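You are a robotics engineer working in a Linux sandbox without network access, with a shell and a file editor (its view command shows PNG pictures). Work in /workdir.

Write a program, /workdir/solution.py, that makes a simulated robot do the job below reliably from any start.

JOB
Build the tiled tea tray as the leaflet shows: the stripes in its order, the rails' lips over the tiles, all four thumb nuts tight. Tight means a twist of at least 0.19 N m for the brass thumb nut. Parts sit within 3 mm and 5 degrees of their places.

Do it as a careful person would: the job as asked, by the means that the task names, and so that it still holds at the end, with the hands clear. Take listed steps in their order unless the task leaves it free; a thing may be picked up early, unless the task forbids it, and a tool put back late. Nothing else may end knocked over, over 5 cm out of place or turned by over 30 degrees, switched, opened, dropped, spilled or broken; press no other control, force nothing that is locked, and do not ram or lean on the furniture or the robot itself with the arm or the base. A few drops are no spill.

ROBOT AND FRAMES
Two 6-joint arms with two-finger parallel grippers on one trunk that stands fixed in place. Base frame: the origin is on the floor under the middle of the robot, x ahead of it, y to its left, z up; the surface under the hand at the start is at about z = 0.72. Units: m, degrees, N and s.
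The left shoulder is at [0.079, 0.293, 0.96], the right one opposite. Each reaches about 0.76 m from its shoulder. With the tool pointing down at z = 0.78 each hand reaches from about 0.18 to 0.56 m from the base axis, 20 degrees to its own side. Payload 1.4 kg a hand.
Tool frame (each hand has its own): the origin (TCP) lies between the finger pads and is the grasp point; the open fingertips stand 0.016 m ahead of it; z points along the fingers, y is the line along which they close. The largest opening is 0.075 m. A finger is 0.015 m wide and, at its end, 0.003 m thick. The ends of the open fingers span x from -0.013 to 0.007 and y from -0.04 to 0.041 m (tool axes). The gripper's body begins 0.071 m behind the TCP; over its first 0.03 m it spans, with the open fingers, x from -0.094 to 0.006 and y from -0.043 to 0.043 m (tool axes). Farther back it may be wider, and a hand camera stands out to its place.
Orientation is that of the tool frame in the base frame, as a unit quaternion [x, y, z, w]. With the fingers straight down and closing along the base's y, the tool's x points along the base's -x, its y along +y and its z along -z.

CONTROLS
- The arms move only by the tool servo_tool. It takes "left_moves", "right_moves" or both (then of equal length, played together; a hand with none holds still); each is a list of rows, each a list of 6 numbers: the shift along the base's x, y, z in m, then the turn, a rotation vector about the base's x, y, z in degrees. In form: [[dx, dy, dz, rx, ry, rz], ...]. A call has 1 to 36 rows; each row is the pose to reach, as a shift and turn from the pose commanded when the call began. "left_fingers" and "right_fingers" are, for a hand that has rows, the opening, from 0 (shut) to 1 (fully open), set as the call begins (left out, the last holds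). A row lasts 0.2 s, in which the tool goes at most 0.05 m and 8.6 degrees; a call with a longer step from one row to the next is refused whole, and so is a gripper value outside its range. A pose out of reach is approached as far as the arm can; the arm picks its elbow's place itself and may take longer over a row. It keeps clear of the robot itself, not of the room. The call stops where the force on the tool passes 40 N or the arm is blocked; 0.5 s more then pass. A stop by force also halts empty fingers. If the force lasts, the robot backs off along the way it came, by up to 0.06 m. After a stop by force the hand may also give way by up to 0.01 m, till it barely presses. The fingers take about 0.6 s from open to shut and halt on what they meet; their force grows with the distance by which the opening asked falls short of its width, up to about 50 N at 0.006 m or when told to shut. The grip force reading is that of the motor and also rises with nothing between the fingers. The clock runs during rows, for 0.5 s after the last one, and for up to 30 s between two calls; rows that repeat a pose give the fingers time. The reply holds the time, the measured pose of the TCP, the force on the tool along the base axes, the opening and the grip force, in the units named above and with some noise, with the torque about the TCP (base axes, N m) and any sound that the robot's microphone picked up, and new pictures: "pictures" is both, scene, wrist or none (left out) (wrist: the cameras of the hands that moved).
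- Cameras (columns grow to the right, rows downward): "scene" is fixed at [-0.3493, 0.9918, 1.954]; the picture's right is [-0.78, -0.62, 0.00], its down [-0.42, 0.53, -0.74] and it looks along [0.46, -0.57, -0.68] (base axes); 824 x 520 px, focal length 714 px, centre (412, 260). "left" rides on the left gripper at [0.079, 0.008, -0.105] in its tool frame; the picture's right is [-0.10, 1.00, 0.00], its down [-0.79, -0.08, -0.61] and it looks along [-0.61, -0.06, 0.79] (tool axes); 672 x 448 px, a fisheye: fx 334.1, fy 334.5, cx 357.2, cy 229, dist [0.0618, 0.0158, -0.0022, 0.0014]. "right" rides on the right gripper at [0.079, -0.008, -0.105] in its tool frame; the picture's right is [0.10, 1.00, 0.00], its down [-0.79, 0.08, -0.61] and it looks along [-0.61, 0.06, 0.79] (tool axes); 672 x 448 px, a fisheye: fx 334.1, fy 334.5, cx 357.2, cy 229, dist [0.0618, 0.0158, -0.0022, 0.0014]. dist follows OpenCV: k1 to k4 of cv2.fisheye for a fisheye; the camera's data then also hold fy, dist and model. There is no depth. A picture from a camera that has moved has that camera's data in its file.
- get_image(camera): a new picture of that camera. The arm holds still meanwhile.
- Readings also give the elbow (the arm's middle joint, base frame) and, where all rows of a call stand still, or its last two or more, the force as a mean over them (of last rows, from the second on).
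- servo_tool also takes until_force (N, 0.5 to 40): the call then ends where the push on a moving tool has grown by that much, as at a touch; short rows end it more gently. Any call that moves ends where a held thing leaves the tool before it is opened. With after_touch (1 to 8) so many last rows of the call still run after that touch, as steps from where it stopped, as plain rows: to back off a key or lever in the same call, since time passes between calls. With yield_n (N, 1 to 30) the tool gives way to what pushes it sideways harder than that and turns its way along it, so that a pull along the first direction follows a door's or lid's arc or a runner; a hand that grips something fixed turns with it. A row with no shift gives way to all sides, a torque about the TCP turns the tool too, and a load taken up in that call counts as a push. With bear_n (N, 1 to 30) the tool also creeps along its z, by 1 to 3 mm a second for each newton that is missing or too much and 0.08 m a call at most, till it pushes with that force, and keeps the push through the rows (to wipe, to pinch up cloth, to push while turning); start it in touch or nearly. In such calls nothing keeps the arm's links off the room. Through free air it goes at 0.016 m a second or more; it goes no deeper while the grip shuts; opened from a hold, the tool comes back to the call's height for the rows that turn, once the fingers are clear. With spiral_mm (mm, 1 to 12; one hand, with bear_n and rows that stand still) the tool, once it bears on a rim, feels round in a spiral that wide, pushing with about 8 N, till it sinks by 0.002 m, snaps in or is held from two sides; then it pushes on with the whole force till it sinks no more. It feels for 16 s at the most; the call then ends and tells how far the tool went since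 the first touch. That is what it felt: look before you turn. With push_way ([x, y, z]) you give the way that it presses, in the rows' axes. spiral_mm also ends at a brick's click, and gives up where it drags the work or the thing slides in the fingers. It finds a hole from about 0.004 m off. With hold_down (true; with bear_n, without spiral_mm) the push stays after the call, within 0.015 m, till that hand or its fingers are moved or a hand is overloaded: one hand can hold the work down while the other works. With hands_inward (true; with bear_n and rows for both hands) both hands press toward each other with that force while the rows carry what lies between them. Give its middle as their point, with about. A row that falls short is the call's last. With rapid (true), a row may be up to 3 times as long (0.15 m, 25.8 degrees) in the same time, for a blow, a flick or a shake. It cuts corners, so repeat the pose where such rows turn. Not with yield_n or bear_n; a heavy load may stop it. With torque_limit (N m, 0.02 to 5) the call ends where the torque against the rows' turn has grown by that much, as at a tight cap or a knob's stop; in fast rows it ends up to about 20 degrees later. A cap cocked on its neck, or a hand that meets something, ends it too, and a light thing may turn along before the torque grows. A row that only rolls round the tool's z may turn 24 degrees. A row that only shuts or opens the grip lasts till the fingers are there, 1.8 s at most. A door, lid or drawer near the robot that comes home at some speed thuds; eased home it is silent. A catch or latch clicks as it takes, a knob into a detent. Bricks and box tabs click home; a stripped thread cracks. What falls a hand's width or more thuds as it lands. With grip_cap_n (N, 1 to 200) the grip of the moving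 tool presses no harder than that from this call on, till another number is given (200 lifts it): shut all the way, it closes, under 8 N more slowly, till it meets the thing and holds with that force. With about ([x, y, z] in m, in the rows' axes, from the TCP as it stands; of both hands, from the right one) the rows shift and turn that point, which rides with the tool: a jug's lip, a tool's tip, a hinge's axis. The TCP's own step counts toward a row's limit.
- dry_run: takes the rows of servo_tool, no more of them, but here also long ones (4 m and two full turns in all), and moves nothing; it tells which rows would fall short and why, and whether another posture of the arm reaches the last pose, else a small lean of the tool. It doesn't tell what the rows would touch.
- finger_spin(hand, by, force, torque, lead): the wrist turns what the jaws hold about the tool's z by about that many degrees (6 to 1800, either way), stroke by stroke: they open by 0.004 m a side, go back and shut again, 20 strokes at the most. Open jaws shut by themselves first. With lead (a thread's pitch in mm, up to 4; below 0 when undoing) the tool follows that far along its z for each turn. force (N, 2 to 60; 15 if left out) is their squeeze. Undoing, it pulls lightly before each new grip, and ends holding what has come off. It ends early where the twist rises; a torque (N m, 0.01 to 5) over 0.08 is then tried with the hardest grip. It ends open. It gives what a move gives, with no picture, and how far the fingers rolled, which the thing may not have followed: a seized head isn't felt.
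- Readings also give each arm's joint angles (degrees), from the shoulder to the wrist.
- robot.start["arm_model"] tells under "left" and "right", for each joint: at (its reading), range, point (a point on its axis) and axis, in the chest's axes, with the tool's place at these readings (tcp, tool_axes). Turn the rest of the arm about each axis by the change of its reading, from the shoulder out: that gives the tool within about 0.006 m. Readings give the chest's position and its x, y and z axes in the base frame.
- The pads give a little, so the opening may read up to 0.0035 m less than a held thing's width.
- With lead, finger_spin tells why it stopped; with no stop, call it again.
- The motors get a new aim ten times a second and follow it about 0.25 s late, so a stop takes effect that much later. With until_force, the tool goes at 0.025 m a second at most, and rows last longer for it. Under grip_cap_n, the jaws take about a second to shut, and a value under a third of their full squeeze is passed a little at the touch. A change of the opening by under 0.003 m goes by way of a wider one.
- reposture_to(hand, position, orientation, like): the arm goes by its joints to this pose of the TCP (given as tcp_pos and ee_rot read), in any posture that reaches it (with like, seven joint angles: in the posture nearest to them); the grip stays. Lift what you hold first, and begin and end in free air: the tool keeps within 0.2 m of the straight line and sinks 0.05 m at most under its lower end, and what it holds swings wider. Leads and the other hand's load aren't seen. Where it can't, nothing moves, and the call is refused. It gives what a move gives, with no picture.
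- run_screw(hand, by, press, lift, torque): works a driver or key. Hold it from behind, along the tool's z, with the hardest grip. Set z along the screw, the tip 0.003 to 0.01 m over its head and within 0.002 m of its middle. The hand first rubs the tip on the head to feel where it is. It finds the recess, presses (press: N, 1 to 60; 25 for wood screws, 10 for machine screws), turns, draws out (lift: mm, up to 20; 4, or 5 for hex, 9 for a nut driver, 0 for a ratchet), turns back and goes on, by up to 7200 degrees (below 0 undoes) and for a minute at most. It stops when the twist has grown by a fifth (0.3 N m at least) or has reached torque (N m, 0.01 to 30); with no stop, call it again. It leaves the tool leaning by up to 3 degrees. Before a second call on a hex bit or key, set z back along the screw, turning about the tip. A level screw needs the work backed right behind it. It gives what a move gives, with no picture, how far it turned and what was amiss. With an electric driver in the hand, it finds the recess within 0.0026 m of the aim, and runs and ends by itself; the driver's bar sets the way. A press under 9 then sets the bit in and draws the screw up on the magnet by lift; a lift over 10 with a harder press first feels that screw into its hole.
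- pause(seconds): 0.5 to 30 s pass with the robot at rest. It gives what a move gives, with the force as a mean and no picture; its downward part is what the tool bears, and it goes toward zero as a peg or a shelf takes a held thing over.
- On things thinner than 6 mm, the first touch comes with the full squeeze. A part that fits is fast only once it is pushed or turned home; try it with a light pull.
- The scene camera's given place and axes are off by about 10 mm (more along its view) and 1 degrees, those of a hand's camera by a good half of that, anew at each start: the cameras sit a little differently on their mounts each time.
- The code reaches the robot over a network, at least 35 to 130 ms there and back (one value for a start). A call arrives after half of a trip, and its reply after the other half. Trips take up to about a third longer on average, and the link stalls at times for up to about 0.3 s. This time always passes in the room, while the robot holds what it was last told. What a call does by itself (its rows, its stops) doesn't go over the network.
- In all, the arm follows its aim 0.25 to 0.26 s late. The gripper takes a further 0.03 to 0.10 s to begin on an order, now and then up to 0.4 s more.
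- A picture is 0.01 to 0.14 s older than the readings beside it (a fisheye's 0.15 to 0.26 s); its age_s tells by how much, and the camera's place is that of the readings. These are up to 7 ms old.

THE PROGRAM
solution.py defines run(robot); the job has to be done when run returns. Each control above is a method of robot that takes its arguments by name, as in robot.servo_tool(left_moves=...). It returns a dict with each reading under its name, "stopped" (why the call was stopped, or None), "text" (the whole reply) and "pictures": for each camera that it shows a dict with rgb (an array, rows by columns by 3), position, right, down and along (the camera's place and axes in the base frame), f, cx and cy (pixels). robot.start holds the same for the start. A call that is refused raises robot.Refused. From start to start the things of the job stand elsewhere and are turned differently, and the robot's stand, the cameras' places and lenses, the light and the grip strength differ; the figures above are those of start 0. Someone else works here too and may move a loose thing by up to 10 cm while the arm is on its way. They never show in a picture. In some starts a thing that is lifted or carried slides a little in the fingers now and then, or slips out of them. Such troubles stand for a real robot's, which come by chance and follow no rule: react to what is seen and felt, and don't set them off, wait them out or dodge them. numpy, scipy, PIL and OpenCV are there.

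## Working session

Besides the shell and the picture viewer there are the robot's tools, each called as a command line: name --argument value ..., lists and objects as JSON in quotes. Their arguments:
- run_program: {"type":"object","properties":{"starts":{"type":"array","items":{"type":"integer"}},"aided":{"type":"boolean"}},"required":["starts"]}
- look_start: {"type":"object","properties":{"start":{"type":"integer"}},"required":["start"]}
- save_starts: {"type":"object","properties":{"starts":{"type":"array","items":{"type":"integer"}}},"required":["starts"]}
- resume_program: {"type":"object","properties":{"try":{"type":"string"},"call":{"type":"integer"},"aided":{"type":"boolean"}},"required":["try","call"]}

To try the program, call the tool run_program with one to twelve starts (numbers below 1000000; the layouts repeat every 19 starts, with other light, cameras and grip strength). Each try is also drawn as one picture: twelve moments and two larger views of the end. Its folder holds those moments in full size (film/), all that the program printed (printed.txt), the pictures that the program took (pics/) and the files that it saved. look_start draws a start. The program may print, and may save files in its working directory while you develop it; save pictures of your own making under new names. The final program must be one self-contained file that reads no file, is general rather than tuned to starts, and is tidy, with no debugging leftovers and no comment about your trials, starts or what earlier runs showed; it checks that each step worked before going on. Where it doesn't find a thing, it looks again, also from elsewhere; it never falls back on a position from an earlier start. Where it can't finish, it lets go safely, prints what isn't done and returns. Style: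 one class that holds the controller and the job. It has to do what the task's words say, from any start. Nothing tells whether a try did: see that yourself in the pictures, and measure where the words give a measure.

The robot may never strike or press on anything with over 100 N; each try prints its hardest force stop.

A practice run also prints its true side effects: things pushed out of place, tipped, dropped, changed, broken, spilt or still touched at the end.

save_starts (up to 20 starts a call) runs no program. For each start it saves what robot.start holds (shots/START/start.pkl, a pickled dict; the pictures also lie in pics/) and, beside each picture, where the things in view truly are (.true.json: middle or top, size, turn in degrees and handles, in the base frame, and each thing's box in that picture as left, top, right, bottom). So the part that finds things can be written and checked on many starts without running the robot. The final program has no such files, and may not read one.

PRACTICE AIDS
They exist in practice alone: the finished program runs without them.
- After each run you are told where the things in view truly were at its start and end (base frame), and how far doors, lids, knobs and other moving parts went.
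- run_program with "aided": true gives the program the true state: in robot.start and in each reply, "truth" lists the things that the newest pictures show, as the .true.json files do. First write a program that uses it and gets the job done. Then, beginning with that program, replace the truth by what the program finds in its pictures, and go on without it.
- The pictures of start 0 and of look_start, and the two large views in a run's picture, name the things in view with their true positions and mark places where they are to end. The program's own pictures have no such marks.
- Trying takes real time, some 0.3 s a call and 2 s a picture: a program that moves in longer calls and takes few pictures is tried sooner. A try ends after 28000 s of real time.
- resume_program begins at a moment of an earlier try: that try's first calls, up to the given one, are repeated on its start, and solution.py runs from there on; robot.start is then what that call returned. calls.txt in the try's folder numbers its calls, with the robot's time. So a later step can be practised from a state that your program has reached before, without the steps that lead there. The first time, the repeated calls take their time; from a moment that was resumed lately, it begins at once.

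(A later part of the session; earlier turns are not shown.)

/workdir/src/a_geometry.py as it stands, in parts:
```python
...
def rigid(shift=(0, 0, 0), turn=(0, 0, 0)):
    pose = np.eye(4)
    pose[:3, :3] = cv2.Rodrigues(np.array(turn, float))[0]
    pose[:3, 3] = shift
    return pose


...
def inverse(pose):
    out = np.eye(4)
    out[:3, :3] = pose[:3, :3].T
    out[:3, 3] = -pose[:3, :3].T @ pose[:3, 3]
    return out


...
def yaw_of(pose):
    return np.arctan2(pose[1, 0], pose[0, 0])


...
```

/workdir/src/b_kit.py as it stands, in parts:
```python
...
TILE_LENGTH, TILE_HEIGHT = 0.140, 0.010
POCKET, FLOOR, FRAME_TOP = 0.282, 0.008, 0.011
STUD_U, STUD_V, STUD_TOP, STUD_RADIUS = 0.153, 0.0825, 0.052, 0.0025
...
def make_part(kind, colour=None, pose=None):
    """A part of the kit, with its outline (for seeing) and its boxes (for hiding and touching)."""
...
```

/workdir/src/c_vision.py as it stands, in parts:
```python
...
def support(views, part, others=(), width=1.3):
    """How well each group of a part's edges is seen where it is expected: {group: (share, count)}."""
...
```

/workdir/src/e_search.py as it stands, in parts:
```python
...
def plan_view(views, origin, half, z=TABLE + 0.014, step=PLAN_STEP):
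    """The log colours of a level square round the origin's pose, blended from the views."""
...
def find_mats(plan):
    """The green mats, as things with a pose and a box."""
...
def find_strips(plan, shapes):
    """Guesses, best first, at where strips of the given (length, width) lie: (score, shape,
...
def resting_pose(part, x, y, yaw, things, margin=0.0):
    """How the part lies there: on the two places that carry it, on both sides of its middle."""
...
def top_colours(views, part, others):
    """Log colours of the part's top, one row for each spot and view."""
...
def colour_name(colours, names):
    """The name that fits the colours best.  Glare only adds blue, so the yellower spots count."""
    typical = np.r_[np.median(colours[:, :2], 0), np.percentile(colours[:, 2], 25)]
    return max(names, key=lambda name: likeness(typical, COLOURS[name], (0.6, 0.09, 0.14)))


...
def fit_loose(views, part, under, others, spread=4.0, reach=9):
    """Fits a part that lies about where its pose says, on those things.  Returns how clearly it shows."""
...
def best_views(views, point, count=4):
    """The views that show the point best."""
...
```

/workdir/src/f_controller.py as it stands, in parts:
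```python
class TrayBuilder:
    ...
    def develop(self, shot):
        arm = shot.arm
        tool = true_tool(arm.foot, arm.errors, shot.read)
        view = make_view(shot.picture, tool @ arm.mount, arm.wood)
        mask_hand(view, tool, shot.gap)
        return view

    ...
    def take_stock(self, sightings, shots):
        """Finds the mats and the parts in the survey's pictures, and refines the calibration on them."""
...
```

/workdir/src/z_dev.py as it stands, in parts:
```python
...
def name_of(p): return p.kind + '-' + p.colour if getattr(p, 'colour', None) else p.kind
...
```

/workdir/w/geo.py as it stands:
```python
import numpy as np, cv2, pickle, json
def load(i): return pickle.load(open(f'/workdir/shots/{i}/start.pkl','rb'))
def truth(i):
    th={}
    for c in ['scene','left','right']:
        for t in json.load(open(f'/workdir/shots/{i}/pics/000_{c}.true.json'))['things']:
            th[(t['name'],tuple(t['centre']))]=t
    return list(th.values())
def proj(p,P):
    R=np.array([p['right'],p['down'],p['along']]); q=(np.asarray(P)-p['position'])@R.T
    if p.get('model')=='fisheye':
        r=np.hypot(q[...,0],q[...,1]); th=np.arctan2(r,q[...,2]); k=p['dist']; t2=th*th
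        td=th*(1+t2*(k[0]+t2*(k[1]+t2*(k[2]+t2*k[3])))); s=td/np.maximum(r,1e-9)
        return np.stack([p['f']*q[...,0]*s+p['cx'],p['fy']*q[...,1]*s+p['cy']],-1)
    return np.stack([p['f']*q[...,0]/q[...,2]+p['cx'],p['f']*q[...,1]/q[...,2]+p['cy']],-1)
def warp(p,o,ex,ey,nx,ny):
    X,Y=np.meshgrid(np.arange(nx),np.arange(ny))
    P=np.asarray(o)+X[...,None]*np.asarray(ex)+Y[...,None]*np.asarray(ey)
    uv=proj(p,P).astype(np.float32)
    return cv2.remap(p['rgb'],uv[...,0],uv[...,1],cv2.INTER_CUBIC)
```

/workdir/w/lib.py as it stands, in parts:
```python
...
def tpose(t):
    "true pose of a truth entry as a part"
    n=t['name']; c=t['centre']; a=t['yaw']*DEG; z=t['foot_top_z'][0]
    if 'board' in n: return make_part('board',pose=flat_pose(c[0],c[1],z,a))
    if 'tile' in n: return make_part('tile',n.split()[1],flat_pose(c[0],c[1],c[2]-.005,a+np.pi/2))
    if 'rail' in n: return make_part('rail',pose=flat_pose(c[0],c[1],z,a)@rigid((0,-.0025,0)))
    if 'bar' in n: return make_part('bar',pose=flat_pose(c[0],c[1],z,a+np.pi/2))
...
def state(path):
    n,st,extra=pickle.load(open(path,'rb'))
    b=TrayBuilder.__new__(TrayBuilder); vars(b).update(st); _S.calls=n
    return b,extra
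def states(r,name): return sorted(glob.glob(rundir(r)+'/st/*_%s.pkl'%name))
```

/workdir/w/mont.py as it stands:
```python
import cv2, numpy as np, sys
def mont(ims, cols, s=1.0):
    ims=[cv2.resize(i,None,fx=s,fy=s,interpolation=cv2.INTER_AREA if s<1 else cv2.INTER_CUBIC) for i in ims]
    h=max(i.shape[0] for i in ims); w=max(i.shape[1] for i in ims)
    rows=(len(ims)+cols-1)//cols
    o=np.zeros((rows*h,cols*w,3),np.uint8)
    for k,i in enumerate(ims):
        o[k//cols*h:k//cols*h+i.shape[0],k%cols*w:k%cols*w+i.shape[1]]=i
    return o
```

View /workdir/w/a.png

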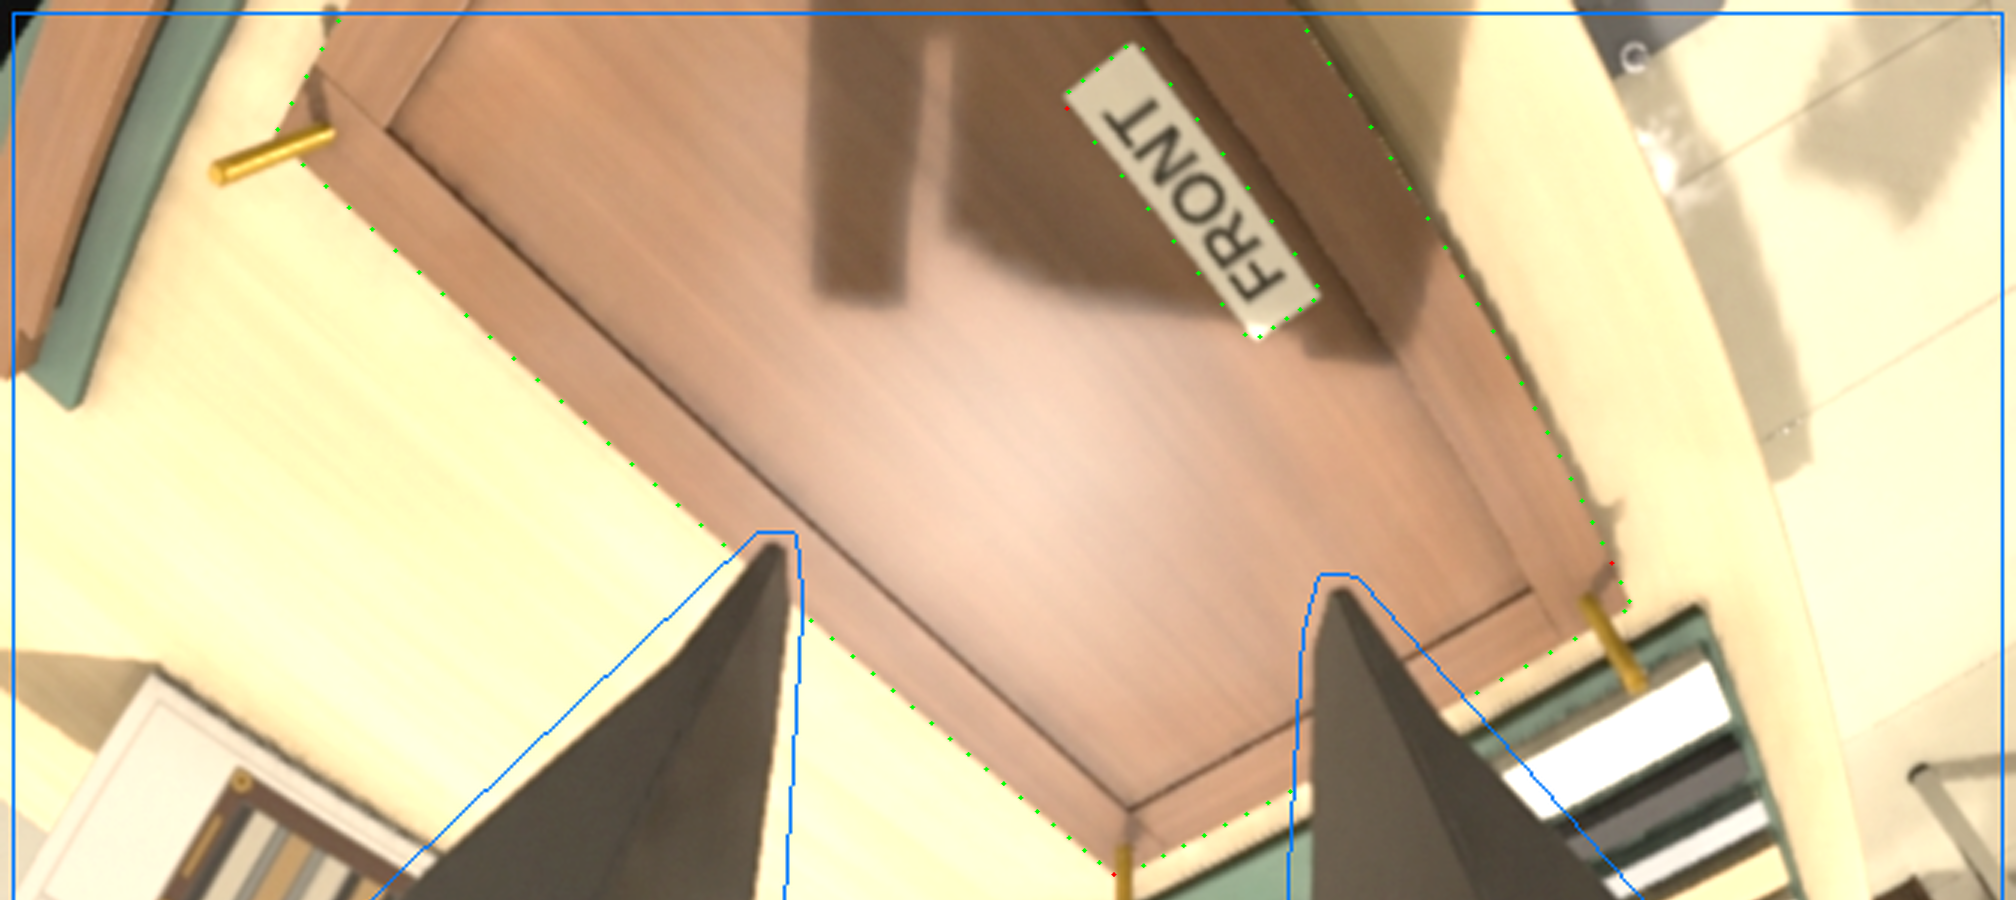

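```bash
cd /workdir; sed -i 's/0.282, 0.008, 0.011/0.282, 0.010, 0.013/' src/b_kit.py; cat > w/s13.py <<'E'
from lib import *
import cProfile,pstats
for s in (19,34):
    b,(sight,shots)=state(states('005_start%d'%s,'shots')[0])
    for arm in b.arms.values(): arm.errors=np.r_[arm.errors,0,0][:22]; arm.foot=rigid((0,0,.002))@arm.foot
    for x in sight+shots: x.read=rigid((0,0,.002))@x.read
    b.board=make_part('board',pose=b.board.pose)
    views=[b.develop(x) for x in sight+shots]
    plan=plan_view(views,b.board.pose@rigid((0,.11,0)),(.64,.31)); mats=find_mats(plan)
    T=[tpose(t) for t in truth(s%19)]; tb=[t for t in T if t.kind=='board'][0]; M=b.board.pose@inverse(tb.pose)
    t0=time.time(); G=find_strips(plan,{(.14,.03),(.14,.016),(.33,.023),(.188,.023)}); print(len(G),time.time()-t0)
    bar=[t for t in T if t.kind=='bar'][0]; T.append(make_part('bar',pose=rigid((0,-.062,0))@bar.pose))
    for t in T:
        if t.kind=='bar' or t.colour=='beige':
            p=M@t.pose
            c=[(i,g) for i,g in enumerate(G) if g[1]==tuple(t.size[:2]) and np.hypot(g[2]-p[0,3],g[3]-p[1,3])<.012][:1]
            q=make_part(t.kind,t.colour); q.pose=resting_pose(q,*p[:2,3],yaw_of(p),mats); near=best_views(views,p[:3,3])
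            m=fit_loose(near,q,mats,[]); col=top_colours(near,q,[])
            print(name_of(t),[(i,round(g[0],2),g[5]) for i,g in c],'merit %.2f'%m,support(near,q),np.median(col,0),colour_name(col,['white','beige','mat','walnut']))
    for name,(u,v) in dict(tubwall=(-.49,.1),tubwall2=(-.49,0),leaf=(-.1,.4),wood=(0,.2),wood2=(.55,.2),shadow=(.5,-.03)).items():
        i,j=int((u+.64)/.002),int((v-.11+.31)/.002); print(name,plan.colour[i-3:i+3,j-3:j+3].mean((0,1)))
pr=cProfile.Profile(); pr.enable(); b.clutter=[]; b.take_stock(sight,shots); pr.disable()
pstats.Stats(pr).sort_stats('cumtime').print_stats(16)
E
python w/s13.py 2>&1 | cut -c1-260
```

```text
5822 3.0852251052856445
tile-beige [] merit 0.42 {0: (np.float64(0.5369095243490586), 133), 1: (np.float64(0.32973401097490923), 38)} [ 0.16  0.01 -0.01] beige
tile-beige [(19, np.float32(0.17), array([0.16, 0.01, 0.01], dtype=float32))] merit 0.81 {0: (np.float64(0.8419248671979627), 124), 1: (np.float64(0.7770951462089751), 25)} [ 0.07  0.01 -0.04] beige
bar [(0, np.float32(0.29), array([-0.95,  0.07, -0.24], dtype=float32))] merit 0.56 {0: (np.float64(0.6236986305399734), 150), 1: (np.float64(0.48945106260793714), 35), 2: (np.float64(0.5113884218397364), 70)} [-0.86  0.16 -0.08] walnut
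bar [(4, np.float32(0.24), array([-0.88, -0.07, -0.44], dtype=float32))] merit 0.63 {0: (np.float64(0.7231184493780705), 162), 1: (np.float64(0.5921271090251239), 38), 2: (np.float64(0.4906971355858124), 80)} [-0.82  0.15 -0.08] walnut
tubwall [-0.25  0.01  0.1 ]
tubwall2 [-0.33  0.01  0.09]
leaf [-0.09  0.06  0.15]
wood [0.08 0.02 0.01]
wood2 [-0.08  0.   -0.02]
shadow [-0.46  0.   -0.04]
5717 3.2751972675323486
tile-beige [] merit 0.48 {0: (np.float64(0.4981432963505201), 136), 1: (np.float64(0.460634561514513), 40)} [ 0.16 -0.01 -0.04] beige
tile-beige [(1, np.float32(0.27), array([ 0.16,  0.01, -0.  ], dtype=float32))] merit 0.81 {0: (np.float64(0.8554492627838512), 129), 1: (np.float64(0.7685828227372733), 35)} [ 0.11 -0.   -0.04] beige
bar [(2, np.float32(0.25), array([-0.87,  0.13, -0.09], dtype=float32))] merit 0.52 {0: (np.float64(0.5363372999204231), 172), 1: (np.float64(0.5309914703087717), 35), 2: (np.float64(0.4900190237959646), 69)} [-0.92  0.13 -0.09] walnut
bar [(5, np.float32(0.23), array([-0.61, -0.16, -0.45], dtype=float32))] merit 0.49 {0: (np.float64(0.47727447613420776), 151), 1: (np.float64(0.5343008226312331), 35), 2: (np.float64(0.478312227174001), 70)} [-0.85  0.13 -0.11] walnut
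tubwall [-0.4   0.03  0.11]
tubwall2 [-0.31  0.02  0.12]
leaf [-0.79  0.08  0.03]
wood [ 0.04 -0.02 -0.03]
wood2 [-0.06 -0.03 -0.06]
shadow [-0.32 -0.03 -0.08]
         7805337 function calls (7805336 primitive calls) in 47.410 seconds

   Ordered by: cumulative time
   List reduced from 318 to 16 due to restriction <16>

   ncalls  tottime  percall  cumtime  percall filename:lineno(function)
        1    0.003    0.003   47.410   47.410 /workdir/src/f_controller.py:232(take_stock)
        2    0.187    0.093   24.421   12.210 /workdir/src/e_search.py:233(find_parts)
     7392    0.122    0.000   22.282    0.003 /workdir/src/c_vision.py:148(measure)
      121    0.005    0.000   16.755    0.138 /workdir/src/e_search.py:192(fit_loose)
      229    0.017    0.000   16.425    0.072 /workdir/src/e_search.py:197(fit)
      231    1.127    0.005   16.217    0.070 /workdir/src/c_vision.py:192(polish)
        2    0.008    0.004   13.563    6.782 /workdir/src/e_search.py:274(align_views)
     7392    2.145    0.000   11.438    0.002 /workdir/src/c_vision.py:89(visible_outline)
     5998    2.701    0.000   10.719    0.002 /workdir/src/c_vision.py:122(find_edges)
      249    0.007    0.000    6.647    0.027 /workdir/src/e_search.py:185(shift_to_edges)
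     9078    0.466    0.000    6.568    0.001 {built-in method builtins.any}
  1937438    5.884    0.000    5.890    0.000 /workdir/src/e_search.py:242(<genexpr>)
        2    0.476    0.238    4.870    2.435 /workdir/src/e_search.py:96(find_strips)
      297    0.024    0.000    4.701    0.016 /workdir/src/c_vision.py:176(search_step)
     6074    1.593    0.000    4.686    0.001 /workdir/src/c_vision.py:78(hidden)
      297    0.365    0.001    4.395    0.015 /workdir/src/c_vision.py:165(best_guess)
```

```bash
cd /workdir && wc -l src/*.py && cat src/a_geometry.py src/b_kit.py
```

```text
   83 src/a_geometry.py
   93 src/b_kit.py
  328 src/c_vision.py
  105 src/d_arm.py
  285 src/e_search.py
  257 src/f_controller.py
   81 src/z_dev.py
 1232 total
"""Builds the tiled tea tray: twelve tiles, two rails, two handle bars and four thumb nuts.

Parts are found and measured by fitting their outlines to the hand cameras' pictures.  The
arms' readings are corrected by a model that is fitted to pictures of the board at the start,
and again locally at every look.  Lengths are in m, angles in rad.
"""
from types import SimpleNamespace as Record

import cv2
import numpy as np

MM, DEG = 0.001, np.pi / 180
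TABLE = 0.72
SIDES = ('left', 'right')
UP = np.array([0.0, 0.0, 1.0])


# ---------------------------------------------------------------- poses (4 x 4 matrices)

def rigid(shift=(0, 0, 0), turn=(0, 0, 0)):
    pose = np.eye(4)
    pose[:3, :3] = cv2.Rodrigues(np.array(turn, float))[0]
    pose[:3, 3] = shift
    return pose


def flat_pose(x, y, z, yaw):
    return rigid((x, y, z), (0, 0, yaw))


def inverse(pose):
    out = np.eye(4)
    out[:3, :3] = pose[:3, :3].T
    out[:3, 3] = -pose[:3, :3].T @ pose[:3, 3]
    return out


def apply(pose, points):
    return np.asarray(points) @ pose[:3, :3].T + pose[:3, 3]


def nudged(pose, step, pivot=None):
    """The pose shifted by step[:3] and turned by step[3:] about the pivot (its own origin)."""
    pivot = pose[:3, 3] if pivot is None else pivot
    motion = rigid(turn=step[3:])
    motion[:3, 3] = pivot + step[:3] - motion[:3, :3] @ pivot
    return motion @ pose


def difference(goal, pose):
    """The step with which nudged() takes the pose to the goal."""
    turn = cv2.Rodrigues(goal[:3, :3] @ pose[:3, :3].T)[0].ravel()
    return np.r_[goal[:3, 3] - pose[:3, 3], turn]


def yaw_of(pose):
    return np.arctan2(pose[1, 0], pose[0, 0])


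def wrap(angle, period=2 * np.pi):
    return (angle + period / 2) % period - period / 2


def norm(vectors):
    return np.linalg.norm(vectors, axis=-1)


def unit(vectors):
    return vectors / np.maximum(norm(vectors), 1e-12)[..., None]


def frame(axes, origin):
    """A pose from three roughly orthogonal axes."""
    u, _, vt = np.linalg.svd(np.array(axes, float).T)
    pose = rigid(origin)
    pose[:3, :3] = u @ vt
    return pose


def quaternion_pose(position, quaternion):
    vector, w = np.array(quaternion[:3], float), quaternion[3]
    return rigid(position, unit(vector) * 2 * np.arctan2(norm(vector), w))


# ---------------------------------------------------------------- the kit
# A part's frame has its origin in the middle of its underside, x along its length and z up.
# Colours are log brightness, pink against green and blue against yellow, relative to the table's wood.

COLOURS = {'walnut': (-0.75, 0.17, -0.02), 'mat': (-0.62, -0.24, 0.11), 'brass': (-0.5, -0.43, -0.9),
           'white': (0.33, 0.04, 0.20), 'beige': (0.08, 0.01, -0.05), 'grey': (-0.02, 0.05, 0.26),
           'black': (-1.05, 0.06, 0.20)}
WIDTHS = {'white': 0.030, 'beige': 0.030, 'grey': 0.016, 'black': 0.016}
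STRIPES = ('white', 'grey', 'white', 'black', 'beige', 'black',
           'white', 'grey', 'beige', 'grey', 'white', 'black')  # the leaflet's, left to right
KIT = [('tile', colour) for colour in STRIPES] + [('rail', None)] * 2 + [('bar', None)] * 2 + [('nut', None)] * 4
TILE_LENGTH, TILE_HEIGHT = 0.140, 0.010
POCKET, FLOOR, FRAME_TOP = 0.282, 0.010, 0.013
STUD_U, STUD_V, STUD_TOP, STUD_RADIUS = 0.153, 0.0825, 0.052, 0.0025
STUDS = [(u * STUD_U, v * STUD_V) for u in (-1, 1) for v in (-1, 1)]
RAIL_HEIGHT, BAR_HEIGHT, HOLE_RADIUS = 0.014, 0.010, 0.00325
NUT_RADIUS, NUT_HEIGHT, NUT_RIM = 0.0128, 0.012, 0.009
MAT_HEIGHT = 0.008


def polygon(corners, z, drop, colour, group=0):
    """Samples along a face's outline, given anticlockwise, with a wall of that drop below it.

    A row is: point (3), outward normal (3), drop, colour (3), group.  Sides along x are in
    the given group, sides along y in the next."""
    corners, rows = np.array(corners, float), []
    for a, b, wall in zip(corners, np.roll(corners, -1, 0), np.broadcast_to(drop, len(corners))):
        length, way = norm(b - a), unit(b - a)
        if length > 0.008:
            for s in np.linspace(0.0025, length - 0.0025, int(max(5, length / 0.008))):
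                rows.append([*(a + s * way), z, way[1], -way[0], 0, wall, *COLOURS[colour],
                             group + (abs(way[1]) > 0.7)])
    return np.array(rows)


def rectangle(half_x, half_y, y=0.0):
    return [(-half_x, y - half_y), (half_x, y - half_y), (half_x, y + half_y), (-half_x, y + half_y)]


def circle(x, y, z, radius, drop, colour, group, count=10):
    """Samples on a rim, as polygon() gives them; a negative radius makes it a hole."""
    return np.array([[x + radius * np.cos(a), y + radius * np.sin(a), z, np.cos(a), np.sin(a), 0,
                      drop, *COLOURS[colour], group] for a in np.arange(count) * 2 * np.pi / count])


def box(half_x, half_y, low, high, x=0.0, y=0.0):
    return [(x - half_x, y - half_y, low), (x + half_x, y + half_y, high)]


def make_part(kind, colour=None, pose=None):
    """A part of the kit, with its outline (for seeing) and its boxes (for hiding and touching)."""
    if kind == 'tile':
        size = (TILE_LENGTH, WIDTHS[colour], TILE_HEIGHT)
        outline = [polygon(rectangle(size[0] / 2, size[1] / 2), size[2], size[2], colour)]
        boxes = [box(size[0] / 2, size[1] / 2, 0, size[2])]
    elif kind == 'rail':
        size, end, lip, side = (0.330, 0.023, RAIL_HEIGHT), 0.165, 0.141, 0.0115
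        corners = [(-end, -side), (end, -side), (end, side), (lip, side), (lip, side + 0.005),
                   (-lip, side + 0.005), (-lip, side), (-end, side)]
        drops = np.where(np.arange(8) == 4, 0.006, RAIL_HEIGHT)
        outline = [polygon(corners, RAIL_HEIGHT, drops, 'walnut')]
        outline += [circle(x, 0, RAIL_HEIGHT, -HOLE_RADIUS, 0, 'walnut', 2) for x in (-STUD_U, STUD_U)]
        boxes = [box(end, side, 0, RAIL_HEIGHT), box(lip, 0.0025, 0.008, RAIL_HEIGHT, y=side + 0.0025)]
    elif kind == 'bar':
        size = (0.188, 0.023, BAR_HEIGHT)
        outline = [polygon(rectangle(0.094, 0.0115), BAR_HEIGHT, BAR_HEIGHT, 'walnut')]
        outline += [circle(x, 0, BAR_HEIGHT, -HOLE_RADIUS, 0, 'walnut', 2) for x in (-STUD_V, STUD_V)]
        boxes = [box(0.094, 0.0115, 0, BAR_HEIGHT), box(0.045, 0.004, 0.033, 0.041)]
        boxes += [box(0.004, 0.004, BAR_HEIGHT, 0.041, x=x) for x in (-0.042, 0.042)]
    elif kind == 'nut':
        size = (2 * NUT_RADIUS, 2 * NUT_RADIUS, NUT_HEIGHT)
        outline = [circle(0, 0, NUT_HEIGHT, NUT_RADIUS, NUT_RIM, 'brass', 0, 24),
                   circle(0, 0, NUT_HEIGHT, -0.0029, 0, 'brass', 1, 8)]
        boxes = [box(x * NUT_RADIUS, y * NUT_RADIUS, 0, NUT_HEIGHT) for x, y in ((0.9, 0.42), (0.42, 0.9), (0.7, 0.7))]
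    else:
        size = (0.330, 0.188, FRAME_TOP)
        outline = [polygon(rectangle(0.165, 0.094), FRAME_TOP, FRAME_TOP, 'walnut'),
                   polygon(rectangle(0.035, 0.010, y=-0.055), FLOOR + 0.0002, 0, 'white', 2)]
        boxes = [box(0.165, 0.094, 0, FLOOR)]
        boxes += [box(0.165, 0.0115, 0, FRAME_TOP, y=y) for y in (-STUD_V, STUD_V)]
        boxes += [box(0.012, 0.094, 0, FRAME_TOP, x=x) for x in (-STUD_U, STUD_U)]
        boxes += [box(STUD_RADIUS, STUD_RADIUS, FLOOR, STUD_TOP, x, y) for x, y in STUDS]
    return Record(kind=kind, colour=colour, size=np.array(size), outline=np.vstack(outline),
                  boxes=np.array(boxes), pose=pose, fitted=False)



def stripe_place(index):
    """A tile's pose on the board; the pocket's slack is shared between the gaps and the two ends."""
    widths = [WIDTHS[colour] for colour in STRIPES]
    u = sum(widths[:index]) + widths[index] / 2 - sum(widths) / 2 + (index - 5.5) * 0.25 * MM
    return flat_pose(u, 0, FLOOR, np.pi / 2)
```

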